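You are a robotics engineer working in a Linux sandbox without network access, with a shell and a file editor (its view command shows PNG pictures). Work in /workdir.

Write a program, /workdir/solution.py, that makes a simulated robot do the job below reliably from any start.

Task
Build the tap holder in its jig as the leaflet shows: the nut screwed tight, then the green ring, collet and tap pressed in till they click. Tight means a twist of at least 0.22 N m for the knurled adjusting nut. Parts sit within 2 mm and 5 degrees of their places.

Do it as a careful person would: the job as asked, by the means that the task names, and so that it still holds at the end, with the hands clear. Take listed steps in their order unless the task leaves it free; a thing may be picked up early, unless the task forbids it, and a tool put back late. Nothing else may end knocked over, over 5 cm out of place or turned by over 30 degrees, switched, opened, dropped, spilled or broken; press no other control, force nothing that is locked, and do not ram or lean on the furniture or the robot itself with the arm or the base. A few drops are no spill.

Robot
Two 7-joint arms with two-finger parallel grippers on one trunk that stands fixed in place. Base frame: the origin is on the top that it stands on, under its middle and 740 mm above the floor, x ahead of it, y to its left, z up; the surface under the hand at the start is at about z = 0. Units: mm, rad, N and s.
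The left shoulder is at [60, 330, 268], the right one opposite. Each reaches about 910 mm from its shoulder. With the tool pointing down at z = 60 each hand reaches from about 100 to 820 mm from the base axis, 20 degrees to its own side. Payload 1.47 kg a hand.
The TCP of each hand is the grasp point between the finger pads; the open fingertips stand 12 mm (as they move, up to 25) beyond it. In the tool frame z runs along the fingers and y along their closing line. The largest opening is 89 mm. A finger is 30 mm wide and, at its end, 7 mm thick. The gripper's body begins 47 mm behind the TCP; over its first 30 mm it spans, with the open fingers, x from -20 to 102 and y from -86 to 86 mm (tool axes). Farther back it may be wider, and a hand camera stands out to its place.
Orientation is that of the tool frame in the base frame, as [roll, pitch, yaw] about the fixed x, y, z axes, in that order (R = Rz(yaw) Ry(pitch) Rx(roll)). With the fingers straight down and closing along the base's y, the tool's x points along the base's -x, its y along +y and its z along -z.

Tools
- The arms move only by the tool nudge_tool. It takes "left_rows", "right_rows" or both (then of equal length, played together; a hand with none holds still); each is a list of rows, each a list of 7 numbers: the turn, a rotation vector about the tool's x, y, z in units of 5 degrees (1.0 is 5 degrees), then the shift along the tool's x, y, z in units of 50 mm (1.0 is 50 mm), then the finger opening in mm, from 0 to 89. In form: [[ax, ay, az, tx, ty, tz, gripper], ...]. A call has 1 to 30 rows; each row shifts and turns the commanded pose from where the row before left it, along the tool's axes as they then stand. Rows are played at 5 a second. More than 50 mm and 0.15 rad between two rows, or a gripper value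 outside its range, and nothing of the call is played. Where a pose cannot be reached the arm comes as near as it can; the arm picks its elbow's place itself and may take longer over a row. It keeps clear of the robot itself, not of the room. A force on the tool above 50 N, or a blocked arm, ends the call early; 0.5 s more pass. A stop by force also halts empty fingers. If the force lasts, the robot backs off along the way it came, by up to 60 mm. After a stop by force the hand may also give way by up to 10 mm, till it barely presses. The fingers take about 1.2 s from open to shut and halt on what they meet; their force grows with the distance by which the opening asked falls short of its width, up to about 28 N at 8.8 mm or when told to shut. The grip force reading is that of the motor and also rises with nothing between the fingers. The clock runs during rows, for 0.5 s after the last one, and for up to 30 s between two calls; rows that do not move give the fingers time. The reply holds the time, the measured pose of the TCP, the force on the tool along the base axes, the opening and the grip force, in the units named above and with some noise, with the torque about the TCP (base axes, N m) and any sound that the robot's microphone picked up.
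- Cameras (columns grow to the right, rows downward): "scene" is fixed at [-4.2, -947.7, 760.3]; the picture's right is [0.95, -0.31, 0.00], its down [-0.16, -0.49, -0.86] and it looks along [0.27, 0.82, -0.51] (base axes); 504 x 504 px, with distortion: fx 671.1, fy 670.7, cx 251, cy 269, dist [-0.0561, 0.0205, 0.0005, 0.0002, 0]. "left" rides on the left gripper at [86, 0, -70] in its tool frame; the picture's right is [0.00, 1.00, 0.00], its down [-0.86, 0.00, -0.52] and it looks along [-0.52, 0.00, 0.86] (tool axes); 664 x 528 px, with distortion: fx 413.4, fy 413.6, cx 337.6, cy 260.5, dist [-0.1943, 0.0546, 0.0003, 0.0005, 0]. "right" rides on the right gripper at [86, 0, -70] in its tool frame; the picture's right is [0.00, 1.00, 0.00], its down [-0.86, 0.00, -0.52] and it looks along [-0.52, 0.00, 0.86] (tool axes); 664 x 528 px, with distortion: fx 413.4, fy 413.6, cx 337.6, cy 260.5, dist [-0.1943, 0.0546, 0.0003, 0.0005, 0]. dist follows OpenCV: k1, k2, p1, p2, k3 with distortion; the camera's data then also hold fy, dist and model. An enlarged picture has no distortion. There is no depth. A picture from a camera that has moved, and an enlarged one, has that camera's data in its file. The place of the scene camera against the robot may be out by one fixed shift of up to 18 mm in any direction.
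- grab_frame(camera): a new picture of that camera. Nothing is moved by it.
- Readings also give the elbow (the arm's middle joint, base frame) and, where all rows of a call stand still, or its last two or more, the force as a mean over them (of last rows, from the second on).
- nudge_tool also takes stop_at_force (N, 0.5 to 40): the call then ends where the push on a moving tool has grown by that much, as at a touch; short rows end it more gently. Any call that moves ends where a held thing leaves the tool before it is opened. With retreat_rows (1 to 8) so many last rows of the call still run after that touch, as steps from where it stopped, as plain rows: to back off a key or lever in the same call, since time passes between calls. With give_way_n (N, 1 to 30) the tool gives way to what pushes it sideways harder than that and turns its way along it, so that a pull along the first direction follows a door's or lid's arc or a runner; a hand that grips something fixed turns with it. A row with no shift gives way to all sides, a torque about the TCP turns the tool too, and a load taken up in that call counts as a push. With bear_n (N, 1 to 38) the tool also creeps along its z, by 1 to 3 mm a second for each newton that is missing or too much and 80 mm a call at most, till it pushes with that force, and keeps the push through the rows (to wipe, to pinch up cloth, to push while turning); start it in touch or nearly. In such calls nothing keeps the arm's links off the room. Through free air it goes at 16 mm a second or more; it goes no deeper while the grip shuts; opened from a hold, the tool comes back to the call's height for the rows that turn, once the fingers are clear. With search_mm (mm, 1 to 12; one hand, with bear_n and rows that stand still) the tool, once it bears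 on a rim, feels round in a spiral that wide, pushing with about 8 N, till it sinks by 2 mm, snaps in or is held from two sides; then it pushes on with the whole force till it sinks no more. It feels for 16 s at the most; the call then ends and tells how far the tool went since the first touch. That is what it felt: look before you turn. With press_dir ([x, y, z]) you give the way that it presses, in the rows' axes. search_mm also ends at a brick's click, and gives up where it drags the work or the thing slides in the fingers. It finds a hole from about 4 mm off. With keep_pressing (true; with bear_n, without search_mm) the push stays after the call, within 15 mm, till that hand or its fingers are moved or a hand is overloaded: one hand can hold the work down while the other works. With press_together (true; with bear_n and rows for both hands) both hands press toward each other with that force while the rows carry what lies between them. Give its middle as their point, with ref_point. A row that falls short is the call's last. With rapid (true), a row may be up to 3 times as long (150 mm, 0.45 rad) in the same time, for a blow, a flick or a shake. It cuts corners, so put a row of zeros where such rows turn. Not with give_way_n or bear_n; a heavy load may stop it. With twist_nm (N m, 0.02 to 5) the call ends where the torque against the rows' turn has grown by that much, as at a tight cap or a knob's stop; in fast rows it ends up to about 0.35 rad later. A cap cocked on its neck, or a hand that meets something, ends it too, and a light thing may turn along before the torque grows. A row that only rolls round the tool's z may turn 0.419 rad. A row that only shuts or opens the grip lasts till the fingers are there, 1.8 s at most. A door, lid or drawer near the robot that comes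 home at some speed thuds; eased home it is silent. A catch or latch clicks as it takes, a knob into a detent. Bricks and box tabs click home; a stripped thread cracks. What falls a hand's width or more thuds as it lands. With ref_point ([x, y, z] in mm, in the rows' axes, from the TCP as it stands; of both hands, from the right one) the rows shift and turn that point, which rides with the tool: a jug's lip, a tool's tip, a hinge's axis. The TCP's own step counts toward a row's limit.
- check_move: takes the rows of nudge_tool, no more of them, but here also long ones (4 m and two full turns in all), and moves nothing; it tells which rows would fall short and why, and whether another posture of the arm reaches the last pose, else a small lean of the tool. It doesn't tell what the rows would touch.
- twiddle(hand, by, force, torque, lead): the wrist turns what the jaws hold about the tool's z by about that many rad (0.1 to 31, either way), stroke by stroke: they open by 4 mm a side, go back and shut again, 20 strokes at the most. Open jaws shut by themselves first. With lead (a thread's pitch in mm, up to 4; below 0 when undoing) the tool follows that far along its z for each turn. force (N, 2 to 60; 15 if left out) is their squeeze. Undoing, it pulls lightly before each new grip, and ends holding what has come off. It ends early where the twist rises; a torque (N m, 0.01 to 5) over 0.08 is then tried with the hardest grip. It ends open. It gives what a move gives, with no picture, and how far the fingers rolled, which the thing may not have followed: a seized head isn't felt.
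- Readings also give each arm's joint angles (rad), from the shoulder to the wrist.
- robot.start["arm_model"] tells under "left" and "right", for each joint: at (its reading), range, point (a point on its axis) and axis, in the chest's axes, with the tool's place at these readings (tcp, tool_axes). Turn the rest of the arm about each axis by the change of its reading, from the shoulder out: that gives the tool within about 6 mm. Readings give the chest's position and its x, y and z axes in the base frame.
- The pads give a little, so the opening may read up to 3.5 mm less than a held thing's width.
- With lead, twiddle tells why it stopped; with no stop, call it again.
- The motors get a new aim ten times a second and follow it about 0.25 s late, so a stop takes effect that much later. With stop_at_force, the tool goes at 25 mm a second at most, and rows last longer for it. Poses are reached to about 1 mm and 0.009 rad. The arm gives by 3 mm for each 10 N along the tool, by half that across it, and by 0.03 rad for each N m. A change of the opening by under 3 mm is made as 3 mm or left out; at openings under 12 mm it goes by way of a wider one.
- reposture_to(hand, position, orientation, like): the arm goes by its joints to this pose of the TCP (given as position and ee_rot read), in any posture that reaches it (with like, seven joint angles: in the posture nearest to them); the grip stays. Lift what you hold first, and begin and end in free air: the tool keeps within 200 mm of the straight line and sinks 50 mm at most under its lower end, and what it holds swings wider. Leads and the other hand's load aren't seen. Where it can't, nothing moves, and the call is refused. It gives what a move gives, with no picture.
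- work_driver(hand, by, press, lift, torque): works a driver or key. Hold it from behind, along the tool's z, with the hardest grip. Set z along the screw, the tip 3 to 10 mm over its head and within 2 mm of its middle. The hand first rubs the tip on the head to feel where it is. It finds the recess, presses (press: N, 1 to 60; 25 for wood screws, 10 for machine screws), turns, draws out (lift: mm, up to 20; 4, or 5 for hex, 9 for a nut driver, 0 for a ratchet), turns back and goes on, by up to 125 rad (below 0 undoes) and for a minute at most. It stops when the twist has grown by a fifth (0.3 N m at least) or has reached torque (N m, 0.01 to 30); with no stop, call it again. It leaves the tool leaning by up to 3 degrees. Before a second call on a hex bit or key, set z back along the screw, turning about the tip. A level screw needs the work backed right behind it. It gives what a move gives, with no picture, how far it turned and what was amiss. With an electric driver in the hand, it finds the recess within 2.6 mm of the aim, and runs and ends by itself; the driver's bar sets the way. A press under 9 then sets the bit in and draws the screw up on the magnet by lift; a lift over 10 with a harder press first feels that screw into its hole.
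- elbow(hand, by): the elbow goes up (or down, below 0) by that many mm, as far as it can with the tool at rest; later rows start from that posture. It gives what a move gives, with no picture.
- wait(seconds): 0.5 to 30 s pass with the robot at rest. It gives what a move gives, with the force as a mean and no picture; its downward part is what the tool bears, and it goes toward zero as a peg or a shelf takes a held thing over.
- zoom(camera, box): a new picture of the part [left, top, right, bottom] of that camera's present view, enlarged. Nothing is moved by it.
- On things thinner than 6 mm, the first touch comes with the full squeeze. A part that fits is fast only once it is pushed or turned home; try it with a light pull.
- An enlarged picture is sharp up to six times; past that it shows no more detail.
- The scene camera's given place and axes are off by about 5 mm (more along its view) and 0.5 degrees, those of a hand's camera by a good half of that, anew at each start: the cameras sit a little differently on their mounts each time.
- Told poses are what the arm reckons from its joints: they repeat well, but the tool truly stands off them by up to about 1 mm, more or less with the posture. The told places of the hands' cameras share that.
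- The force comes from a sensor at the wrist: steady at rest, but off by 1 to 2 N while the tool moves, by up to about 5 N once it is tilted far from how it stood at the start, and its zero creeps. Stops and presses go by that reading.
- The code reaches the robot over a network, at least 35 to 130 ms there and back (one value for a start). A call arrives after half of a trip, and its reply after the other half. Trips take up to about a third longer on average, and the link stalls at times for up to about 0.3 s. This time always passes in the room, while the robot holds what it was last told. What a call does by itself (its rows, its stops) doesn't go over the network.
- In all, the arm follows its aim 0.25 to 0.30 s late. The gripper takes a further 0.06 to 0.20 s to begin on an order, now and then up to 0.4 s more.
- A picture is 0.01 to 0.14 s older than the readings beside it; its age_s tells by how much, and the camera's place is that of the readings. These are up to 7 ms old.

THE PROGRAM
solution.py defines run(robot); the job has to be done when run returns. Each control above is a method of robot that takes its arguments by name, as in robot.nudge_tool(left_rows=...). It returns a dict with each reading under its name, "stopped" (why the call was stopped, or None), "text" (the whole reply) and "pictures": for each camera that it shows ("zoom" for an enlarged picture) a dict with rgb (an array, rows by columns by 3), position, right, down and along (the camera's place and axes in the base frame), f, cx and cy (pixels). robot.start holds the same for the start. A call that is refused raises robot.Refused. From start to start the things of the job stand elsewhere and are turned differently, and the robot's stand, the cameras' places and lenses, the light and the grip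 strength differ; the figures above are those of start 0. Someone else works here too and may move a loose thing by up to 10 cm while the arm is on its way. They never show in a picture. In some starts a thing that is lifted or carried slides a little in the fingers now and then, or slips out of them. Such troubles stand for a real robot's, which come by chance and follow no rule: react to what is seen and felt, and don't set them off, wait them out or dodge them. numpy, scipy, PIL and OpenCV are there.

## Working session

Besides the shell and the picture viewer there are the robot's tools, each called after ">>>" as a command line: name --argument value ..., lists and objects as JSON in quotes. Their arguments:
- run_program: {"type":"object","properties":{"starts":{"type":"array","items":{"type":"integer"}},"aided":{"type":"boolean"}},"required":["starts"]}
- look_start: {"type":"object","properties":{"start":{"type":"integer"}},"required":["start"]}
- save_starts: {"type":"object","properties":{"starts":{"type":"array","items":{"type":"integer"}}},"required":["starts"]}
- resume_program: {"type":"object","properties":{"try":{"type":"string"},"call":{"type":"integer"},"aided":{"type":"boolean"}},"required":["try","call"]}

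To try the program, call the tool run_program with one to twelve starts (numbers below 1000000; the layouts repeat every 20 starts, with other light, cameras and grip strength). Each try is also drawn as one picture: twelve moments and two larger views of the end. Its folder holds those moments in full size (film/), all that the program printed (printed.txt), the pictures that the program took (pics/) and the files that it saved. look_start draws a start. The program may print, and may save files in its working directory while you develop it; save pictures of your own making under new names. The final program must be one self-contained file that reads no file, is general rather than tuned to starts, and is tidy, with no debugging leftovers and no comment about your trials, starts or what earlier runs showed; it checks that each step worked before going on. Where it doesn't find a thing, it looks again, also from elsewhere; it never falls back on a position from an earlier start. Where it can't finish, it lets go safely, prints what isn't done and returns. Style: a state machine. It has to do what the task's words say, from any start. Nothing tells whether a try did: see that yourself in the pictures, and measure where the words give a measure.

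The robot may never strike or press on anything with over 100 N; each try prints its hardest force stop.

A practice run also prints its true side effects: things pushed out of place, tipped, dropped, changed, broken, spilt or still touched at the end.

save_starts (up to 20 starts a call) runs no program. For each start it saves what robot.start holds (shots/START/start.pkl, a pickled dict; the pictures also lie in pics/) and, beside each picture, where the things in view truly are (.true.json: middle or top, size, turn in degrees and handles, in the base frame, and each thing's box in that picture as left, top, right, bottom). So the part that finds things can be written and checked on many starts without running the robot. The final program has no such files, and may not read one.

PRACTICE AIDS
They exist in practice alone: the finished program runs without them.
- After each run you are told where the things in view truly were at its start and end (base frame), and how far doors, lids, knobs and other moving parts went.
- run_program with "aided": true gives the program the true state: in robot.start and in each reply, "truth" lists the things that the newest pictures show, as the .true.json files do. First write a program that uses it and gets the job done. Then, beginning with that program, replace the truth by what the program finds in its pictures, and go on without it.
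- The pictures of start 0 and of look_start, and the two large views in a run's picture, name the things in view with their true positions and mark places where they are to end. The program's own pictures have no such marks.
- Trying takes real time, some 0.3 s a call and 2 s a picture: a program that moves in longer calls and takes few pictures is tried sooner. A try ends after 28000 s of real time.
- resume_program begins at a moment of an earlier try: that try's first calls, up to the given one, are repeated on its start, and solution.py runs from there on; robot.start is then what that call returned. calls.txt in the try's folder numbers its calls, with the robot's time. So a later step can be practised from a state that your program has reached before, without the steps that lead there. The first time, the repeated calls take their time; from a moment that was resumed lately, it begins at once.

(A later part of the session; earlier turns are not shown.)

```bash
cd /workdir; cat src/00_head.py src/10_geometry.py src/20_things.py
```

```text
"""Builds the tap holder in its jig. Lengths are in mm, angles in rad, forces in N."""

from copy import copy
from dataclasses import dataclass
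from enum import Enum, auto
from functools import cache
from itertools import islice

import cv2
import numpy as np
from scipy.optimize import least_squares
from scipy.spatial import KDTree
from scipy.spatial.transform import Rotation

# ---------------------------------------------------------------- geometry

X, Y, Z = np.eye(3)
deg = np.radians


def unit(v):
    v = np.asarray(v, float)
    return v / np.maximum(np.linalg.norm(v, axis=-1, keepdims=True), 1e-12)


def turn(axis, angle):
    return Rotation.from_rotvec(np.multiply.outer(angle, axis)).as_matrix()


def frame(R=np.eye(3), p=(0, 0, 0)):
    T = np.zeros(np.shape(p)[:-1] + (4, 4))
    T[..., :3, :3], T[..., :3, 3], T[..., 3, 3] = R, p, 1
    return T


def flat(x, y, z=0.0, yaw=0.0):
    """The pose of a thing that stands level."""
    return frame(turn(Z, yaw), (x, y, z))


def shifted(T, by):
    return frame(T[:3, :3], T[:3, 3] + by)


def raised(T, height):
    return shifted(T, Z * max(height - T[2, 3], 0))


def about(origin, R):
    """A rotation round a point."""
    return frame(R, origin - R @ origin)


def apply(T, p):
    return np.einsum("...ij,...j->...i", T[..., :3, :3], p) + T[..., :3, 3]


def wrap(angle, period=2 * np.pi):
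    return (angle + period / 2) % period - period / 2


def heading(v):
    return np.arctan2(v[1], v[0])


def level(angle):
    return np.array([np.cos(angle), np.sin(angle), 0.0])


def angle_between(u, v):
    return np.arccos(np.clip(unit(u) @ unit(v), -1, 1))


def swing(u, v):
    """The shortest rotation that takes direction u to direction v."""
    return turn(unit(np.cross(u, v)), angle_between(u, v))


def rotation_between(A, B):
    """The rotation vector, in A's axes, that takes pose A's axes to pose B's."""
    return Rotation.from_matrix(A[:3, :3].T @ B[:3, :3]).as_rotvec()


def between(A, B, step, sweep):
    """Poses on the straight way from A to B, at most `step` and `sweep` apart; B is the last."""
    spin, shift = rotation_between(A, B), B[:3, 3] - A[:3, 3]
    count = int(np.ceil(max(np.linalg.norm(shift) / step, np.linalg.norm(spin) / sweep, 0.5)))
    shares = np.arange(1, count + 1) / count
    return list(frame(A[:3, :3] @ turn(spin, shares), A[:3, 3] + np.outer(shares, shift)))


def grid(*axes):
    return np.stack([g.ravel() for g in np.meshgrid(*axes, indexing="ij")], -1)


def span(low, high, step):
    return np.linspace(low, high, int(np.ceil((high - low) / step)) + 1)


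def segment(a, b, step):
    """Points along a straight edge, and their tangents."""
    count = max(int(np.linalg.norm(b - a) / step), 1)
    return a + np.outer((np.arange(count) + 0.5) / count, b - a), np.tile(unit(b - a), (count, 1))


def some(count, *arrays):
    """At most `count` rows of the arrays, spread evenly."""
    keep = np.random.default_rng(0).permutation(len(arrays[0]))[:count]
    return [a[keep] for a in arrays]


class Turned:
    """A solid of revolution round an upright axis; its profile of (r, z) rises on the outside."""

    def __init__(self, colour, profile, at=(0, 0)):
        self.colour, self.profile, self.at = colour, np.array(profile, float), np.array([*at, 0.0])
        self.low = self.profile[:, 1].min() - 1
        corners = (self.profile - (0, self.low)) * 10
        table = np.zeros((int(corners[:, 1].max()) + 10, int(corners[:, 0].max()) + 10), np.uint8)
        cv2.fillPoly(table, [corners.round().astype(np.int32)], 1)
        self.table = cv2.erode(table, np.ones((3, 3), np.uint8)).astype(bool)

    def contains(self, p):
        r = np.hypot(p[..., 0] - self.at[0], p[..., 1] - self.at[1])
        rows, columns = self.table.shape
        row = np.clip((p[..., 2] - self.low) * 10 + 0.5, 0, rows - 1).astype(int)
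        return self.table[row, np.minimum(r * 10 + 0.5, columns - 1).astype(int)]

    def circle(self, r, z, step):
        a = span(0, 2 * np.pi, step / max(r, 0.1))[1:]
        return self.at + np.c_[r * np.cos(a), r * np.sin(a), z + 0 * a], np.c_[-np.sin(a), np.cos(a), 0 * a]

    def edges(self, eye, step):
        """The rims, and the sides as they show from the eye."""
        away, bearing = np.hypot(*(eye - self.at)[:2]), heading(eye - self.at)
        for (r, z), (r2, z2) in zip(self.profile, np.roll(self.profile, -1, 0)):
            if r > 0:
                yield self.circle(r, z, step)
            if r == r2 and 0 < r < away and z2 > z + 2:
                for side in (1, -1):
                    foot = self.at + r * level(bearing + side * np.arccos(r / away))
                    yield segment(foot + z * Z, foot + z2 * Z, step)

    def surface(self, step, rims=True):
        for a, b in zip(self.profile, np.roll(self.profile, -1, 0)):
            for r, z in np.vstack([segment(a, b, step)[0]] + [a] * rims):
                yield self.circle(r, z, step)[0]


class Box:
    """A block along the axes of `at`; `blunt` mm of its upright corners are rounded off."""

    def __init__(self, colour, x, y, z, blunt=0.0, at=np.eye(4)):
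        self.low, self.high = np.sort([x, y, z]).T.astype(float)
        self.colour, self.blunt, self.at = colour, blunt, at

    def outside(self, p):
        p = (p - self.at[:3, 3]) @ self.at[:3, :3]
        return np.maximum(self.low - p, p - self.high)

    def contains(self, p):
        return self.outside(p).max(-1) < -0.15

    def corners(self):
        return apply(self.at, grid(*zip(self.low, self.high)))

    def edges(self, eye, step):
        corners = self.corners()
        for i in range(8):
            for bit in (4, 2) if self.blunt else (4, 2, 1):
                if not i & bit:
                    a, b = corners[i], corners[i | bit]
                    yield segment(a + unit(b - a) * self.blunt, b - unit(b - a) * self.blunt, step)

    def surface(self, step, rims=True):
        p = grid(*(span(a, b, step) for a, b in zip(self.low, self.high)))
        faces = ((p == self.low) | (p == self.high)).sum(1)
        yield apply(self.at, p[faces >= 1 if rims else faces == 1])


class Shape:
    """A rigid thing made of solids; its true edges stray from theirs by about `rough`."""

    def __init__(self, *solids, rough=0.16):
        self.solids, self.rough = solids, rough
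        low, high = self.cloud(10.0).min(0), self.cloud(10.0).max(0)
        self.height, self.size, self.middle = high[2], max(high - low), Z * high[2] / 2
        self.round = all(isinstance(s, Turned) and not s.at.any() for s in solids)

    @cache
    def cloud(self, step):
        return np.vstack([p for solid in self.solids for p in solid.surface(step)])

    @cache
    def core(self):
        """Points spread through the inside."""
        cloud = self.cloud(10.0)
        points = np.random.default_rng(0).uniform(cloud.min(0), cloud.max(0), (600, 3))
        return points[self.contains(points)]

    def contains(self, points):
        return np.any([solid.contains(points) for solid in self.solids], 0)

    def hides(self, points, eye):
        """Whether the shape stands between each point and the eye."""
        steps = np.cumsum(np.linspace(0.3, max(self.size / 40, 2), 70))
        return self.contains(points[:, None] + unit(eye - points)[:, None] * steps[:, None]).any(1)

    def edges(self, eye, count):
        """Points and tangents of the edges that show from the eye."""
        step = self.size * 6 / count
        edges = (edge for solid in self.solids for edge in solid.edges(eye, step))
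        points, tangents = map(np.vstack, zip(*edges))
        seen = ~self.hides(points, eye)
        return some(count, points[seen], tangents[seen])

    def patches(self, eye, count):
        """Points of the faces that show from the eye, and their colours."""
        faces = [(p, s.colour) for s in self.solids for p in s.surface(self.size / 20, rims=False)]
        points, colours = some(count * 8, np.vstack([p for p, _ in faces]),
                               np.concatenate([np.full(len(p), colour) for p, colour in faces]))
        seen = ~self.hides(points, eye)
        return points[seen][:count], colours[seen][:count]

    @cache
    def marks(self, bearing, slope, distance):
        """A few edges and patches, as they show from an eye that stands so from the middle."""
        eye = self.middle + distance * (np.cos(slope) * level(bearing) + np.sin(slope) * Z)
        return *self.edges(eye, 56), *self.patches(eye, 16)


def rod(colour, radius, low, high, at=(0, 0)):
    return Turned(colour, [(0, low), (radius, low), (radius, high), (0, high)], at)


def tube(colour, outer, inner, low, high, at=(0, 0)):
    return Turned(colour, [(inner, low), (outer, low), (outer, high), (inner, high)], at)


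# ---------------------------------------------------------------- the things of the job

MAT, PALE, STEEL, SHINY, DARK, COPPER, GOLD, RED, BLUE, GREEN = range(10)


@dataclass(frozen=True)
class Kind:
    """A sort of part. Its own z is its axis, from the end that goes in first."""
    name: str
    shape: Shape
    colour: int         # that marks it out
    mark: float         # where along its axis it has that colour
    width: float        # across the place where it is gripped
    grip: tuple         # the stretch of its axis where it may be gripped
    leans: tuple        # the angles from upright, in degrees, at which it may lie about

    @property
    def is_ring(self):
        return self.shape.height < self.width / 2


def ring(name, colour, outer, top, chamfer=0.0, bottom=0.0, rough=0.16):
    inner, c = 11.95, chamfer
    corners = [(inner + c, bottom), (outer - c, bottom), (outer, bottom + c), (outer, top - c),
               (outer - c, top), (inner + c, top), (inner, top - c), (inner, bottom + c)]
    shape = Shape(Turned(colour, corners if c else corners[::2]), rough=rough)
    return Kind(name, shape, colour, top / 2, 2 * outer, (0, top + bottom), (0, 14, 28, 42, 58, 74, 90))


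FRICTION_DISC = ring("friction disc", COPPER, 22.0, 3.9, chamfer=0.5)
DRIVE_RING = ring("drive ring", SHINY, 24.5, 9.1, rough=0.45)
PRESSURE_PLATE = ring("pressure plate", GOLD, 23.45, 4.9, chamfer=0.55)
WAVE_SPRING = ring("wave spring", BLUE, 21.0, 4.1, bottom=1.2, rough=0.3)
SLIP_WASHER = ring("slip washer", RED, 21.95, 2.9, chamfer=0.5)
NUT = ring("adjusting nut", DARK, 22.1, 12.0, rough=0.2)
GREEN_RING = ring("green ring", GREEN, 17.5, 9.8, chamfer=0.55)
BODY = Kind("holder body", Shape(
    Turned(SHINY, [(0, 0), (13.3, 0), (15.6, 1.9), (15.6, 31.2), (0, 31.2)]),
    Turned(DARK, [(0, 31.2), (24.4, 31.2), (24.4, 37.4), (23.8, 38), (0, 38)]),
    Turned(SHINY, [(0, 38), (11.65, 38), (11.65, 93.6), (10.4, 96), (8.9, 96), (8, 93.4), (8, 76), (0, 76)])),
    DARK, 35, 23.3, (41, 93), (0, 60, 74, 90, 103, 180))
COLLET = Kind("collet", Shape(
    Turned(SHINY, [(0, 0), (6.4, 0), (7.8, 2), (7.8, 17.1), (0, 17.1)]),
    Turned(SHINY, [(0, 17.1), (11.16, 17.1), (11.16, 28.6), (10.7, 29.1), (5.85, 29.1), (4.75, 28), (4.75, 17.5),
                   (0, 17.5)])),
    SHINY, 16, 22.3, (17.1, 29), (0, 25, 55, 77, 90, 115, 180))
TAP = Kind("tap", Shape(
    rod(SHINY, 4.55, 0, 57.9), Turned(GOLD, [(0, 57.9), (5.9, 57.9), (5.9, 83), (4.9, 85), (0, 85)])),
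    GOLD, 71, 11.8, (58, 83), (0, 75, 89, 104))
PLAINEST_FIRST = [BODY, SLIP_WASHER, WAVE_SPRING, GREEN_RING, FRICTION_DISC, PRESSURE_PLATE, TAP, NUT, DRIVE_RING,
                  COLLET]
KIND_OF = {kind.shape: kind for kind in PLAINEST_FIRST}

SHAFT_END = Shape(Turned(SHINY, [(0, 70), (11.65, 70), *BODY.shape.solids[2].profile[2:]]))
JIG = Shape(
    Box(STEEL, (-45, 45), (-60, 60), (0, 9), blunt=5), Box(STEEL, (-44, 44), (-59, 59), (1, 10), blunt=5),
    Turned(STEEL, [(15.9, 10), (30, 10), (30, 37.4), (29.4, 38), (17.3, 38), (15.9, 36.6)]),
    *(rod(DARK, 5.35, 9, 10.2, (34 * x, 49 * y)) for x, y in grid((1, -1), (1, -1))),
    *(Box(DARK, (5.5 * x, 14.35 * x), (17.25 * y, 25.95 * y), (38, 46)) for x, y in grid((1, -1), (1, -1))))


@dataclass(frozen=True)
class Board:
    """A board's shape, bare and with its parts on it, and the places made for these."""
    bare: Shape
    full: Shape
    stations: list


def board(stations, *fixtures):
    pedestal = [(0, 10), (17, 10), (17, 20), (10.3, 20), (10.3, 25), (0, 25)]
    rings = [(kind, place[:2]) for kind, place in stations if kind.is_ring]
    solids = [Box(PALE, (-115, 115), (-75, 75), (0, 10), blunt=8), *fixtures]
    solids += [Turned(STEEL, pedestal, at) for _, at in rings]
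    stock = [Turned(kind.colour, kind.shape.solids[0].profile + (0, 20), at) for kind, at in rings]
    return Board(Shape(*solids), Shape(*solids, *stock), stations)


BOARDS = [
    board([(FRICTION_DISC, (-76, -38, 20)), (FRICTION_DISC, (-76, 38, 20)), (DRIVE_RING, (0, -38, 20)),
           (WAVE_SPRING, (0, 38, 20)), (SLIP_WASHER, (76, 38, 20))], tube(STEEL, 21.3, 17.7, 10, 20.7, (76, -38))),
    board([(NUT, (-76, -38, 20)), (PRESSURE_PLATE, (0, -38, 20)), (WAVE_SPRING, (76, -38, 20)), (TAP, (76, 38, 10))],
          rod(STEEL, 10.5, 10, 15, (-76, 38)), tube(STEEL, 13, 8.6, 10, 25, (0, 38)),
          tube(STEEL, 11, 5.6, 10, 31.5, (76, 38)))]
LEAFLET = Shape(Box(PALE, (-210, 210), (0, 301), (-11, 0), at=frame(turn(X, deg(60.2)), (0, -97.3, 5.5))),
                Box(PALE, (-210, 210), (0, 260), (0, 12), at=frame(turn(X, deg(100)), (0, 96, 0))), rough=1.5)
TRUNK = Shape(rod(PALE, 55, 0, 700), *(rod(PALE, radius, 0, top, (60, y))
                                       for y in (330, -330) for radius, top in ((66, 16), (55, 340))))
```

```bash
cd /workdir; cat src/30_vision.py
```

```text
# ---------------------------------------------------------------- seeing

LENS = frame(np.array([[0, 1, 0], [-0.8563, 0, -0.5165], [-0.5165, 0, 0.8563]]).T, (86, 0, -70))

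# Tints as log(red / green) and log(blue / green), taken from grey.
TINTS = {MAT: (-0.24, -0.10), COPPER: (0.38, -0.27), GOLD: (0.22, -0.71), RED: (1.05, -0.07),
         BLUE: (-0.47, 0.54), GREEN: (-0.74, -0.43)}


def tint_and_light(rgb):
    c = np.log(np.asarray(rgb, np.float32) + 6)
    return c[..., ::2] - c[..., 1:2], c.mean(-1)


def ramp(x, zero, one):
    return np.clip((x - zero) / (one - zero), 0, 1)


def gradients(rgb):
    """The edge strength of each pixel, and the same as a complex number at twice the edge's angle."""
    image = cv2.GaussianBlur(np.sqrt(rgb.astype(np.float32) / 255), (0, 0), 0.6)
    slope = (cv2.Sobel(image, -1, 1, 0) + 1j * cv2.Sobel(image, -1, 0, 1)) / 8
    return (abs(slope) ** 2).sum(-1), -(slope ** 2).sum(-1)


class Camera:
    """A hand's camera: its lens, how it truly sits on its mount, and its colour cast."""

    def __init__(self, picture):
        self.f, self.centre = picture["f"], np.array([picture["cx"], picture["cy"]])
        self.size, self.barrel = np.array(picture["rgb"].shape[1::-1]), picture["dist"][0]
        self.mount = np.eye(4)
        tint, light = tint_and_light(cv2.blur(picture["rgb"], (5, 5)))
        on_mat = tint.mean(-1) < -0.11
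        self.grey, self.light = np.median(tint[on_mat], 0) - TINTS[MAT], np.median(light[on_mat])

    def box(self, tool, target, radius):
        if target is None:
            return [0, 0, *self.size.tolist()]
        p = apply(np.linalg.inv(tool @ LENS @ self.mount), target)
        u = p[:2] / p[2]
        half = np.minimum(self.f * radius / p[2] * self.size / self.size[1], self.size / 2)
        middle = np.clip(self.centre + self.f * u * (1 + self.barrel * min(u @ u, 0.6)), half, self.size - half)
        return np.r_[middle - half, middle + half].round().astype(int).tolist()

    def colours(self, rgb):
        """How well each pixel goes with each colour, from 0 to 1."""
        tint, light = tint_and_light(rgb)
        tint, maps = tint - self.grey, {}
        for colour, pure in TINTS.items():
            strength = np.clip(tint @ pure / np.dot(pure, pure), 0.75, 1.3 if colour == MAT else 1.7)
            miss = np.linalg.norm(tint - strength[..., None] * pure, axis=-1)
            maps[colour] = ramp(miss / (0.05 + 0.16 * np.linalg.norm(pure)), 1.6, 0.8)
        on_mat = maps[MAT] > 0.9
        light = light - (np.median(light[on_mat]) if on_mat.mean() > 0.1 else self.light)
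        grey = ramp(np.linalg.norm(tint, axis=-1), 0.28, 0.16) * (1 - maps[MAT])
        maps[PALE] = grey * ramp(light, 0.2, 0.45)
        maps[STEEL] = grey * ramp(light, -1.2, -0.7) * (1 - 0.7 * maps[PALE])
        maps[SHINY] = grey
        maps[DARK] = ramp(light, -0.3, -0.8) * ramp(np.linalg.norm(tint, axis=-1), 0.4, 0.25) * (1 - maps[MAT])
        return np.float32([maps[colour] for colour in sorted(maps)])


class View:
    """One picture from a hand, and what it tells about shapes in given poses."""

    def __init__(self, picture, camera, tool, opening):
        axes = np.array([picture["right"], picture["down"], picture["along"]]).T
        self.told = frame(Rotation.from_matrix(axes).as_matrix(), picture["position"])
        self.camera, self.tool, self.opening, self.rgb = camera, tool, opening, picture["rgb"]
        self.f, self.centre = picture["f"], np.array([picture["cx"], picture["cy"]])
        self.size = np.array(self.rgb.shape[1::-1])
        strength, edge = gradients(self.rgb)
        self.edge = np.dstack([edge.real, edge.imag]).astype(np.float32)
        self.faint = max(12 * np.median(strength), 4e-5)
        self.fingers = np.zeros(self.rgb.shape[:2], np.float32)
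        for block in fingers(opening + 2, opening - 1)[:6]:
            cv2.fillConvexPoly(self.fingers, self.outline(apply(tool, block.corners())), 1)
        self.colours_count = self.edges_count = 1 - self.fingers
        self.scaled = {}

    @property
    def pose(self):
        return self.told @ self.camera.mount

    @property
    def eye(self):
        return self.pose[:3, 3]

    def project(self, points):
        p = (points - self.eye) @ self.pose[:3, :3]
        return p[..., :2] / np.maximum(p[..., 2:], 5) * self.f + self.centre

    def outline(self, points):
        return cv2.convexHull(self.project(points).clip(-3000, 3000).astype(np.int32))

    def apart_from(self, things, colour):
        """This view, less what could be taken for a part of the colour. On a low flat top of such a colour,
        the colour counts only where there are edges."""
        known, rims, tops = np.zeros((3, *self.fingers.shape), np.float32)
        for thing in things:
            band = 3 + int((2 + 0.02 * thing.shape.size) * self.f / np.linalg.norm(thing.centre - self.eye))
            for solid in thing.shape.solids:
                if colour in (solid.colour, SHINY) or thing.shape in (LEAFLET, TRUNK):
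                    points = apply(thing.pose, np.vstack(list(solid.surface(12.0))))
                    outline, low = self.outline(points), points[:, 2].max() < 10.1
                    cv2.fillConvexPoly(tops if low else known, outline, 1)
                    cv2.polylines(rims if low else known, [outline], True, 1, band)
        view = copy(self)
        view.edges_count, view.scaled = self.edges_count * (1 - known) * (1 - rims), {}
        busy = cv2.GaussianBlur(np.linalg.norm(self.edge, axis=-1) * view.edges_count, (0, 0), 5)
        view.colours_count = self.colours_count * (1 - known) * np.where(tops + rims, ramp(busy, 2e-4, 1.2e-3), 1)
        return view

    def bearings(self, points, tangents):
        """The directions of edges in the picture, as complex numbers."""
        return unit(self.project(points + 0.01 * tangents) - self.project(points)) @ (1, 1j)

    def shows(self, points, screens=()):
        """Whether each point is in the picture, and neither behind a finger nor behind one of the screens."""
        pixel = self.project(points)
        column, row = pixel.clip(0, self.size - 1).astype(int).T
        past_fingers = (abs(apply(np.linalg.inv(self.tool), points)[:, 1]) < self.opening / 2 + 0.3) | (
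            self.fingers[row, column] == 0)
        shown = ((pixel > 3) & (pixel < self.size - 4)).all(1) & past_fingers
        for thing in screens:
            shown[shown] = ~thing.hides(points[shown], self.eye)
        return shown

    def maps(self, grain, place):
        """The picture's scale, edge directions and colours, coarse enough for errors of `grain` at the place."""
        depth = max((place - self.eye) @ self.pose[:3, 2], 50)
        level_of_detail = min(round(3 * np.log2(2.5 / grain * depth / self.f)), 0)
        if level_of_detail not in self.scaled:
            scale = 2 ** (level_of_detail / 3)
            rgb = cv2.resize(self.rgb, None, fx=scale, fy=scale, interpolation=cv2.INTER_AREA)
            colours_count, edges_count = (cv2.resize(mask, rgb.shape[1::-1], interpolation=cv2.INTER_NEAREST)
                                          for mask in (self.colours_count, self.edges_count))
            strength, edge = gradients(rgb)
            strength, real, imag = (cv2.GaussianBlur(a, (0, 0), 1.0) for a in (strength, edge.real, edge.imag))
            directions = np.float32([real, imag] / (strength + 1.2e-4))
            layers = np.vstack([self.camera.colours(rgb) * colours_count, directions * edges_count])
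            self.scaled[level_of_detail] = scale, np.pad(layers, ((0, 0), (1, 1), (1, 1)))
        return self.scaled[level_of_detail]

    def sampler(self, places, offsets, grain):
        """A function that reads layers of the maps at each offset from each place."""
        scale, layers = self.maps(grain, places.mean(0))
        rows, columns = layers.shape[1:]
        lens = self.pose[:3, :3] @ np.array([[self.f * scale, 0, 0], [0, self.f * scale, 0],
                                             [*(self.centre + 0.5) * scale + 1, 1]])
        a, b = np.float32((places - self.eye) @ lens).T, np.float32(offsets @ lens).T
        near = 1 / np.maximum(a[2, :, None] + b[2], 5)
        column = ((a[0, :, None] + b[0]) * near).clip(0, columns - 1).astype(np.int32)
        row = ((a[1, :, None] + b[1]) * near).clip(0, rows - 1).astype(np.int32)
        at = row * columns + column
        return lambda layer, which: layers.take(at[:, which] + np.int32(layer) * (rows * columns))

    def score(self, shape, attitude, places, grain):
        """How well the picture goes with the shape in this attitude at each of the places."""
        place, R = places.mean(0), attitude[:3, :3]
        eye = (self.eye - place - attitude[:3, 3]) @ R - shape.middle
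        bearing = heading(eye) if shape.round else round(heading(eye) * 3) / 3
        marks = shape.marks(0 if shape.round else bearing, round(np.arcsin(unit(eye)[2]) * 12) / 12,
                            1.5 ** round(np.log(np.linalg.norm(eye)) / np.log(1.5)))
        if shape.round:
            R = R @ turn(Z, bearing)
        points, tangents, patches, colours = marks
        offsets, count = np.vstack([points, patches]) @ R.T + attitude[:3, 3], len(points)
        doubled = self.bearings(place + offsets[:count], tangents @ R.T) ** 2 / count
        read = self.sampler(places, offsets, grain)
        edges = read(-2, slice(count)) @ doubled.real + read(-1, slice(count)) @ doubled.imag
        return edges + 0.4 * read(colours, slice(count, None)).mean(1)

    def tinted(self, colour, places, radius):
        """The share of the picture round each place that has this colour."""
        around = grid(*[np.linspace(-radius, radius, 7)] * 2, [0])
        return self.sampler(places, around, 2.5)(colour, slice(None)).mean(1)

    def match(self, points, tangents, reach):
        """Looks across each edge of a shape for edges in the picture. Gives, in mm at the point: the
        direction across, the distances to the best few edges, their strengths, and a pixel's size."""
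        pixel, across = self.project(points), self.bearings(points, tangents) * 1j
        grain = (points - self.eye) @ self.pose[:3, 2] / self.f
        steps = span(-1, 1, 0.5 / (reach / grain.mean() + 2.5)) * (reach / grain.mean() + 2.5)
        path = (pixel @ (1, 1j))[:, None] + across[:, None] * steps
        edge = cv2.remap(self.edge, np.float32(path.real), np.float32(path.imag), cv2.INTER_CUBIC) @ (1, 1j)
        along = np.maximum((edge * -across[:, None].conj() ** 2).real, 0)
        power = along ** 3 / (abs(edge) ** 2 + 1e-18)
        before, here, after = power[:, :-2], power[:, 1:-1], power[:, 2:]
        peaks = np.where((here >= before) & (here > after), here / (here + self.faint), 0)
        exact = steps[1:-1] + (steps[1] - steps[0]) * np.clip(
            (after - before) / (4 * here - 2 * before - 2 * after + 1e-12), -0.5, 0.5)
        best = np.argsort(-peaks * np.exp(-(steps[1:-1] / steps[-1]) ** 2), 1)[:, :6]
        normal = np.c_[across.real, across.imag]
        inward = np.c_[normal, -(normal * (pixel - self.centre)).sum(1) / self.f] @ self.pose[:3, :3].T
        return inward, np.take_along_axis(exact, best, 1) * grain[:, None], np.take_along_axis(peaks, best, 1), grain


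@dataclass(eq=False)
class Thing:
    """A shape in a pose, and how well the pictures went with that."""
    shape: Shape
    pose: np.ndarray
    outline: float = 0.0
    colour: float = 0.0

    @property
    def quality(self):
        return self.outline + 0.4 * self.colour

    @property
    def centre(self):
        return apply(self.pose, self.shape.middle)

    @property
    def axis(self):
        return self.pose[:3, 2]

    def cloud(self, step):
        return apply(self.pose, self.shape.cloud(step))

    def hides(self, points, eye):
        own = np.linalg.inv(self.pose)
        return self.shape.hides(apply(own, points), apply(own, eye))


def search(views, shape, attitudes, places, grain):
    """For each attitude and each cell of the places, the pose that goes best with the views, after its score."""
    if not len(places):
        return
    cell = 0.3 * min(np.linalg.norm(view.eye - places.mean(0)) for view in views)
    cells = np.unique(((places - places.min(0)) // cell) @ (1, 100, 10000), return_inverse=True)[1]
    for spots in (places[cells == i] for i in range(cells.max() + 1)):
        shown = np.array([view.shows(spots + attitudes[0][:3, 3]) for view in views])
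        for attitude in attitudes if shown.any() else ():
            score = sum(view.score(shape, attitude, spots, grain) * s for view, s in zip(views, shown) if s.any())
            score = score / (shown.sum(0) + 0.3)
            yield score.max(), shifted(attitude, spots[score.argmax()])


def best_few(shape, scored, count):
    """The poses with the best scores, of those that differ from each other."""
    poses, probes = [], np.array([[0, 0, 0], [0, 0, shape.size], [shape.size / 2 * (not shape.round), 0, 0]])
    for _, pose in sorted(scored, key=lambda s: -s[0])[:400]:
        if all(abs(apply(pose, probes) - apply(other, probes)).max() > shape.size * 0.3 for other in poses):
            poses.append(pose)
    return poses[:count]


def showing(views, place):
    return [view for view in views if view.shows(place[None])[0]]


def nudged(origin, axes, change):
    return shifted(about(origin, turn(axes @ change[3:], 1.0)), axes @ change[:3])


def align(views, shape, pose, spread, reach, axes=np.eye(3), screens=()):
    """Fits the shape's edges to those in the views. `spread` tells how far the pose may be out, in three
    shifts and three turns along the axes."""
    thing, total = Thing(shape, pose), np.zeros(6)
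    for stage in (1.0, 0.6, 0.3):
        parts, outlines = [], []
        for view in views:
            points, tangents = shape.edges(apply(np.linalg.inv(thing.pose), view.eye), 300)
            points, tangents = apply(thing.pose, points), tangents @ thing.pose[:3, :3].T
            shown = view.shows(points, screens)
            outlines.append(max(shown.sum(), 0.6 * len(shown)))
            if shown.sum() > 10:
                inward, gaps, strengths, grain = view.match(points[shown], tangents[shown], reach * stage)
                levers = np.c_[inward @ axes, np.cross(points[shown] - thing.centre, inward) @ axes]
                fine = np.maximum(0.7 * grain, shape.rough + 0.09 * (len(views) > 1))
                parts.append((levers * spread, gaps, strengths, fine))
        if not parts:
            return thing
        rows, gaps, strengths, fine = map(np.concatenate, zip(*parts))
        change = np.zeros(6)
        for share in np.linspace(0.6, 0.25 if stage > 0.5 else 0.0, 6):
            width = np.maximum(reach * stage * share, fine)
            pull = strengths * np.exp(-0.5 * ((gaps - (rows @ change)[:, None]) / width[:, None]) ** 2)
            weight = pull.sum(1) / (pull.sum(1) + 0.25) / width ** 2 / 4
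            wanted = (pull * gaps).sum(1) / (pull.sum(1) + 1e-9)
            change = np.linalg.solve(rows.T @ (rows * weight[:, None]) + np.eye(6),
                                     rows.T @ (weight * wanted) - total)
        total += change
        pull = strengths * np.exp(-0.5 * ((gaps - (rows @ change)[:, None]) / (1.5 * fine[:, None])) ** 2)
        thing = Thing(shape, nudged(thing.centre, axes, change * spread) @ thing.pose,
                      pull.max(1).sum() / sum(outlines))
    thing.colour = np.mean([colour_share(view, thing, screens) for view in views])
    return thing


def colour_share(view, thing, screens):
    """How well the thing's faces have their colours in the view."""
    points, colours = thing.shape.patches(apply(np.linalg.inv(thing.pose), view.eye), 80)
    points = apply(thing.pose, points)
    shown = view.shows(points, screens)
    if not shown.any():
        return 0.0
    place = thing.centre[None]
    return view.sampler(place, points[shown] - place, 1.0)(colours[shown], slice(None)).mean()


def is_sure(thing):
    return thing is not None and thing.outline > 0.42 and thing.colour > (0.2 if thing.outline > 0.62 else 0.35)


def fit_mount(views, thing):
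    """Sets the camera's mount so that its views agree on where a level thing stands; gives the thing."""
    probes, seen = some(12, thing.shape.cloud(10.0))[0], {}
    for view in views:
        fit = align([view], thing.shape, thing.pose, [8, 8, 4, 0.01, 0.01, 0.05], 12)
        fit = align([view], thing.shape, fit.pose, [2, 2, 3, 0.01, 0.01, 0.02], 3)
        if is_sure(fit):
            seen[view] = view.project(apply(fit.pose, probes))
    if len(seen) < 4:
        return None

    def placed(change):
        views[0].camera.mount = nudged(np.zeros(3), np.eye(3), change[:6] * np.repeat([2.5, 0.005], 3))
        return Thing(thing.shape, thing.pose @ flat(*change[6:8], 0, change[8]))

    def misfit(change):
        points = apply(placed(change).pose, probes)
        return np.r_[change[:6], np.ravel([(view.project(points) - pixels) / view.f / 0.006
                                           for view, pixels in seen.items()])]

    return placed(least_squares(misfit, np.zeros(9), loss="soft_l1").x)
```

```bash
cd /workdir; cat src/40_arm.py src/50_bench.py
```

```text
# ---------------------------------------------------------------- arms

DOWN = np.diag([-1.0, 1.0, -1.0])
WIDE_OPEN = 89.0


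def pointing_down(yaw, pitch=0.0):
    """Tool axes with the fingers down; a positive pitch tips the hand toward its camera's side."""
    return turn(Z, yaw) @ DOWN @ turn(Y, -pitch)


def tip_depth(opening):
    """How far the fingertips stand beyond the TCP."""
    return np.interp(opening, [0, 12, 22, 35, 44, 55, 70, 89], [24.6, 25.4, 25.5, 24.9, 23.9, 22.3, 19, 12.4])


def fingers(opening, closed=None):
    """Blocks round the fingers in the tool frame, with all they sweep when they shut to `closed`."""
    closed = opening if closed is None else closed
    tip, inner, outer = tip_depth(closed), closed / 2, opening / 2
    root, knuckle = tip_depth(opening) - 40, 51 + 0.4 * opening
    blocks = [((-15.5, 15.5), (inner, outer + 7), (root, tip)),
              ((-9.5, 9.5), (outer, outer + 13), (root - 5, tip - 9)),
              ((-10, 10), (outer + 3, (outer + 13 + knuckle) / 2), (-70, root + 4)),
              ((-10, 10), (outer + 3, knuckle), (-90, root - 14))]
    return [Box(DARK, x, np.multiply(y, side), z) for x, y, z in blocks for side in (1, -1)]


PALM = [Box(PALE, (-24, 24), (-50, 50), (-90, -47)), Box(PALE, (-38, 38), (-50, 50), (-150, -90)),
        Box(PALE, (-45, 45), (-45, 45), (-290, -150)), Box(DARK, (-58, -30), (-18, 18), (-122, -82)),
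        Box(DARK, (70, 112), (-15, 15), (-104, -62)), Box(DARK, (30, 95), (-15, 15), (-130, -90))]


@cache
def bulk(opening, closed=None):
    """The low and high corners of the hand's blocks, with the fingertips cut short and room round the rest."""
    low, high = np.array([(block.low, block.high) for block in fingers(opening, closed) + PALM]).transpose(1, 0, 2)
    high[:2, 2] -= 2
    margin = np.repeat([0, 1, 2, 3, 6], [2, 2, 2, 2, len(PALM)])[:, None]
    return low - margin, high + margin


def angle_about(axis, u, v):
    return np.arctan2(np.cross(u, v) @ axis, (u * v).sum(-1) - (u @ axis) * (v @ axis))


def two_turns(a, b, u, v, sign):
    """Angles s and t with turn(a, s) turn(b, t) u = v, for axes square to each other."""
    along_a, along_b = v @ a, u @ b
    with np.errstate(invalid="ignore"):
        across = sign * np.sqrt((u * u).sum(-1) - along_a ** 2 - along_b ** 2)
    between = along_a[:, None] * a + along_b[:, None] * b + across[:, None] * np.cross(a, b)
    return angle_about(a, between, v), angle_about(b, u, between)


class Arm:
    """The kinematics of one arm."""

    def __init__(self, model, chest):
        self.at, self.range = np.array(model["at"]), np.array(model["range"])
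        self.point, self.axis = np.array(model["point"]) + chest, unit(model["axis"])
        axes = Rotation.from_matrix(np.array(model["tool_axes"]).T).as_matrix()
        self.home = frame(axes, np.array(model["tcp"]) + chest)

    def joint(self, i, angle):
        R = turn(self.axis[i], angle)
        return frame(R, self.point[i] - R @ self.point[i])

    def link(self, q, last):
        T = np.eye(4)
        for i in range(last + 1):
            T = T @ self.joint(i, q[..., i] - self.at[i])
        return T

    def tool(self, q):
        return self.link(q, 6) @ self.home

    def forearm(self, q):
        """Points from the elbow to the wrist."""
        return apply(self.link(q, 3), np.linspace(self.point[3], self.point[4], 8))

    def postures(self, T):
        """Joint angles that give the tool's pose, sampled over the last joint's range."""
        axis, shoulder, elbow, wrist = self.axis, self.point[1], self.point[3], self.point[4]
        rolls = np.arange(*self.range[6], 0.05) - self.at[6]
        t7, s4, s5, s1 = grid(rolls, (1, -1), (1, -1), (1, -1)).T
        G = T @ np.linalg.inv(self.home) @ self.joint(6, -t7)
        reach = np.linalg.norm(apply(G, wrist) - shoulder, axis=1)
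        upper, fore = np.linalg.norm(shoulder - elbow), np.linalg.norm(wrist - elbow)
        cos = (upper ** 2 + fore ** 2 - reach ** 2) / (2 * upper * fore)
        t4 = angle_about(axis[3], wrist - elbow, shoulder - elbow) + s4 * np.arccos(np.clip(cos, -1, 1))
        t5, t6 = two_turns(axis[4], axis[5], apply(np.linalg.inv(G), shoulder) - wrist,
                           apply(self.joint(3, -t4), shoulder) - wrist, s5)
        solved = (abs(cos) < 0.99) & np.isfinite(t5)
        if not solved.any():
            return np.zeros((0, 7))
        G, t4, t5, t6, t7, s1 = (a[solved] for a in (G, t4, t5, t6, t7, s1))
        R = (G @ self.joint(5, -t6) @ self.joint(4, -t5) @ self.joint(3, -t4))[:, :3, :3]
        t1, t2 = np.nan_to_num(two_turns(axis[0], axis[1], np.tile(axis[2], (len(R), 1)), R @ axis[2], s1))
        t3 = angle_about(axis[2], axis[1], turn(axis[1], -t2) @ turn(axis[0], -t1) @ R @ axis[1])
        middle = self.range.mean(1)
        q = wrap(np.stack([t1, t2, t3, t4, t5, t6, t7], 1) + self.at - middle) + middle
        return q[((q > self.range[:, 0] + 0.05) & (q < self.range[:, 1] - 0.05)).all(1)]

    def posture(self, T, like=None):
        """The easiest joint angles for a pose, with the elbow up, and how strained they are."""
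        q = self.postures(T)
        if not len(q):
            return None, np.inf
        room = np.minimum(q - self.range[:, 0], self.range[:, 1] - q)
        strain = (q ** 2 @ (0.15, 0, 0.6, 0, 0.3, 0, 0.03) + (np.maximum(0.35 - room, 0) ** 2).sum(1) * 12
                  + np.maximum(480 - apply(self.link(q, 3), self.point[3])[:, 2], 0) / 120
                  + np.maximum(0.35 - q[:, 5], 0) * 3 + np.maximum(0.2 - room[:, 3], 0) * 25)
        best = (strain + (0 if like is None else 3 * ((q - like) ** 2).sum(1))).argmin()
        return q[best], strain[best]


class Trouble(Exception):
    """A move went wrong, or the held part has left the fingers."""


class Hand:
    """One arm with its gripper and camera."""

    def __init__(self, robot, name):
        self.robot, self.name, self.side = robot, name, 1 if name == "left" else -1
        self.arm = Arm(robot.start["arm_model"][name], np.array(robot.start["chest position"]))
        self.camera = Camera(robot.start["pictures"][name])
        self.sounds = ""
        self.read(robot.start)
        self.aim, self.opening, self.held_width = self.pose, WIDE_OPEN, None

    def read(self, reply):
        def own(key):
            return np.array(reply[f"{self.name}_{key}"], float)

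        self.pose = frame(Rotation.from_euler("xyz", own("ee_rot")).as_matrix(), own("position"))
        self.q, self.width = own("joint angles"), float(own("grip_width"))
        self.stopped = reply.get("stopped") or ""
        self.sounds += str(reply.get("heard") or "")

    def call(self, control, aim=None, **arguments):
        """Runs a control of the robot that is to end at `aim`."""
        self.read(getattr(self.robot, control)(**arguments))
        arrived = aim is not None and not self.stopped and self.is_at(aim, 2.5)
        self.aim = aim if arrived else self.pose
        if self.held_width is not None and self.width < self.held_width - 4:
            self.held_width = None
            raise Trouble("the part left the fingers")

    def is_at(self, T, within):
        off, turned = T[:3, 3] - self.pose[:3, 3], rotation_between(self.pose, T)
        return np.linalg.norm(off) < within and np.linalg.norm(turned) < within / 80

    def rows(self, poses):
        return [[*(rotation_between(a, b) / deg(5)).tolist(), *((b - a)[:3, 3] @ a[:3, :3] / 50).tolist(), self.opening]
                for a, b in zip([self.aim, *poses], poses)]

    def way(self, goals, step, sweep):
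        return [pose for a, b in zip([self.aim, *goals], goals) for pose in between(a, b, step, sweep)]

    def move(self, *goals, step=40.0, sweep=0.14, **guard):
        """Goes through the poses in straight lines; tells whether it got there without the guard stopping it."""
        poses = self.way(goals, step, sweep)
        for first in range(0, len(poses), 30):
            leg = poses[first:first + 30]
            self.call("nudge_tool", leg[-1], **{f"{self.name}_rows": self.rows(leg)}, **guard)
            if self.stopped and guard:
                return False
            if self.stopped or not self.is_at(leg[-1], 12):
                raise Trouble(self.stopped or "the arm fell short")
        return True

    def can_move(self, *goals):
        rows = self.rows(self.way(goals, 400.0, 1.0))
        return "fall short" not in self.robot.check_move(**{f"{self.name}_rows": rows})["text"]

    def shift(self, by, **how):
        return self.move(shifted(self.aim, by), **how)

    def advance(self, direction, distance, force=4.0, step=1.5):
        """Feels its way ahead till something stands firm; gives the distance that was left."""
        end = self.pose[:3, 3] + direction * distance
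        for _ in range(8):
            arrived = self.shift(direction * distance, step=step, stop_at_force=force)
            distance, before = (end - self.pose[:3, 3]) @ direction, distance
            if arrived or distance < 0.3 or distance > before - 0.6:
                break
        return distance

    def grip(self, opening):
        self.opening, self.held_width = float(min(opening, WIDE_OPEN)), None
        self.move(self.aim)

    def reposture(self, T, q):
        try:
            self.call("reposture_to", T, hand=self.name, position=T[:3, 3].tolist(), like=q.tolist(),
                      orientation=Rotation.from_matrix(T[:3, :3]).as_euler("xyz").tolist())
        except self.robot.Refused:
            return False
        if self.stopped:
            raise Trouble(self.stopped)
        return True

    def look(self, target=None, radius=None):
        """A picture of all that lies within the radius of the target, or of the whole view."""
        box = self.camera.box(self.pose, target, radius)
        picture = self.robot.zoom(camera=self.name, box=box)["pictures"]["zoom"]
        return View(picture, self.camera, self.pose, self.width)


# ---------------------------------------------------------------- the bench

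TABLE = np.array([400.0, 0, 0])

# How far a pose may be out, in three shifts and three turns.
ROUGH = np.array([3, 3, 3, 0.15, 0.15, 0.15])
CLOSE = np.array([2, 2, 0.7, 0.02, 0.02, 0.02])
SLIDING = np.array([10, 10, 0, 0, 0, 0.1])


def attitudes_of(kind, lean, grain):
    """The ways in which a part may rest at this lean, with its mark at the origin; and the mark's height."""
    R = turn(Y, deg(lean))
    count = 1 + int(np.sin(deg(lean)) * np.pi * kind.shape.size / grain / (3.2 if kind.is_ring else 2))
    turned = turn(Z, np.arange(count) * 2 * np.pi / count) @ R
    return frame(turned, -turned @ Z * kind.mark), -((kind.shape.cloud(4.0) - Z * kind.mark) @ R[2]).min()


def best_of(things):
    return max(things, key=lambda thing: thing.quality, default=None)


class Bench:
    """What is known of the things on the table."""

    def __init__(self):
        self.furniture = {TRUNK: Thing(TRUNK, np.eye(4))}
        self.loose, self.built, self.false_leads = [], [], []

    def things(self, but=None):
        return [thing for thing in (*self.furniture.values(), *self.loose, *self.built) if thing is not but]

    def near(self, place, radius, but=None):
        return [thing for thing in self.things(but)
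                if np.linalg.norm((thing.cloud(12.0) - place)[:, :2], axis=1).min() < radius]

    def cloud(self, step, but=None):
        return np.vstack([thing.cloud(step) for thing in self.things(but)])

    def sightings(self, kind):
        return [thing for thing in self.loose if thing.shape is kind.shape]

    def place_furniture(self, views, shape, look, yaws, reach, grain):
        """Finds a piece of furniture: where it last stood, or else anywhere by the way it looks at first."""
        def fitted(model, pose):
            return best_of(align([view], model, pose, SLIDING, grain * 1.3)
                           for view in showing(views, apply(pose, model.middle)) or views)

        best = fitted(shape, self.furniture[shape].pose) if shape in self.furniture else None
        if not is_sure(best):
            places = TABLE + grid(span(*reach, grain), span(-480, 480, grain), [0])
            places = places[np.any([view.shows(places) & (view.tinted(MAT, places, 30) < 0.3) for view in views], 0)]
            scored = search(views, look, [flat(0, 0, 0, yaw) for yaw in yaws], places, grain)
            best = best_of(fitted(look, pose) for pose in best_few(look, scored, 6))
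        if is_sure(best):
            self.furniture[shape] = Thing(shape, best.pose, best.outline, best.colour)

    def find_furniture(self, overhead, ahead):
        self.place_furniture(ahead, LEAFLET, LEAFLET, span(-2.7, -0.45, 0.05), (0, 380), 9)
        if JIG not in self.furniture:
            self.place_furniture(overhead, JIG, JIG, span(-np.pi / 2, np.pi / 2, 0.13)[1:], (-280, 200), 5)
        for each in BOARDS:
            self.place_furniture(overhead, each.bare, each.full, span(-np.pi, np.pi, 0.1)[1:], (-280, 200), 7)
        return len(self.furniture) == 3 + len(BOARDS)

    def ground(self, around, reach, grain):
        """The places round a point on which a part may rest."""
        places = around * (1, 1, 0) + grid(span(-reach[0], reach[0], grain), span(-reach[1], reach[1], grain), [0])
        cloud, levels = self.cloud(8.0), [places]
        for height in (10, 20, 38):
            support = KDTree(cloud[abs(cloud[:, 2] - height) < 1.5] * (1, 1, 0))
            levels.append(places[support.query(places, distance_upper_bound=10)[0] < 10] + Z * height)
        return np.vstack(levels + [self.furniture[JIG].pose[:3, 3] + np.outer(span(15, 125, grain), Z)])

    def clashes(self, thing, others):
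        """Whether the thing would take up the room of the table or of one of the others."""
        core = apply(thing.pose, thing.shape.core())
        inside = core[:, 2] < -1
        for other in others:
            if np.linalg.norm(other.centre - thing.centre) < 0.7 * (other.shape.size + thing.shape.size):
                inside |= other.shape.contains(apply(np.linalg.inv(other.pose), core))
        return inside.mean() > 0.25

    def candidates(self, kind, views, ground, grain, others):
        """The poses on the ground that go best with the views, each after its score."""
        scored = []
        for lean in kind.leans:
            attitudes, height = attitudes_of(kind, lean, grain)
            places = ground + Z * height
            places = places[np.any([view.tinted(kind.colour, places, 0.35 * kind.width) > 0.15 for view in views], 0)]
            scored += search(views, kind.shape, attitudes, places, grain)
        scored.sort(key=lambda s: -s[0])
        return list(islice((s for s in scored if not self.clashes(Thing(kind.shape, s[1]), others)), 150))

    def is_new(self, kind, place):
        return all(np.linalg.norm((place - thing.centre)[:2]) > 30 for thing in self.sightings(kind))

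    def at_station(self, kind, views):
        """A part of this kind that stands at its place on a board."""
        poses = [self.furniture[each.bare].pose @ flat(*place) for each in BOARDS if each.bare in self.furniture
                 for owner, place in each.stations if owner is kind]
        best = best_of(align(showing(views, pose[:3, 3]), kind.shape, pose, CLOSE, 3.0)
                       for pose in poses if self.is_new(kind, pose[:3, 3]) and self.doubt(pose[:3, 3]) < 0.2)
        return best if best and best.outline > 0.3 and best.colour > 0.4 else None

    def doubt(self, place):
        """What speaks against a part being at the place: looks there that were in vain, and a far reach."""
        in_vain = sum(np.linalg.norm((place - other)[:2]) < 30 for other in self.false_leads)
        return 0.15 * in_vain + 0.12 * ramp(place[0], 520, 580)

    def spot(self, kind, views):
        """The likeliest sign of a part of this kind among what the known things don't account for."""
        others = self.things()
        fresh = [view.apart_from(others, kind.colour) for view in views]
        scored = self.candidates(kind, fresh, self.ground(TABLE, (330, 550), 2.5), 2.5, others)
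        things = [(score, Thing(kind.shape, pose)) for score, pose in scored if score > 0.35]
        things = [(score - self.doubt(t.centre), t) for score, t in things if self.is_new(kind, t.centre)]
        score, lead = max(things, key=lambda s: s[0], default=(0, None))
        nearby = [(score, t.pose) for score, t in things if np.linalg.norm(t.centre - lead.centre) < 60]
        best = best_of(align(showing(views, lead.centre), kind.shape, pose, ROUGH, 3.5)
                       for pose in best_few(kind.shape, nearby, 6))
        if is_sure(best) and best.outline > 0.55:
            return best
        return lead if score > (0.35 if kind.colour == SHINY else 0.6) else None

    def take_stock(self, views, wanted):
        """Notes where those of the wanted parts seem to be whose places aren't known."""
        for find in (self.at_station, self.spot):
            for kind in PLAINEST_FIRST:
                for _ in range(wanted.count(kind) - len(self.sightings(kind))):
                    lead = find(kind, views)
                    self.loose += [lead] if lead else []

    def make_out(self, lead, views, reach):
        """Puts the exact pose of a part in place of the lead, from close views; gives None if it isn't there."""
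        kind = KIND_OF[lead.shape]
        others = [thing for thing in self.near(lead.centre, reach + 60, lead)
                  if thing not in self.loose or is_sure(thing)]
        ground = self.ground(lead.centre, [reach + kind.shape.size / 4] * 2, 2.0)
        poses = best_few(kind.shape, self.candidates(kind, views, ground, 2.0, others), 8)
        fits = [align(views, kind.shape, pose, ROUGH, 3.0) for pose in (lead.pose, *poses)]
        best = best_of(fit for fit in fits if not self.clashes(fit, others))
        best = best and align(views, kind.shape, best.pose, ROUGH, 1.5, screens=others)
        if not is_sure(best):
            return None
        self.loose[self.loose.index(lead)] = best
        return best
```

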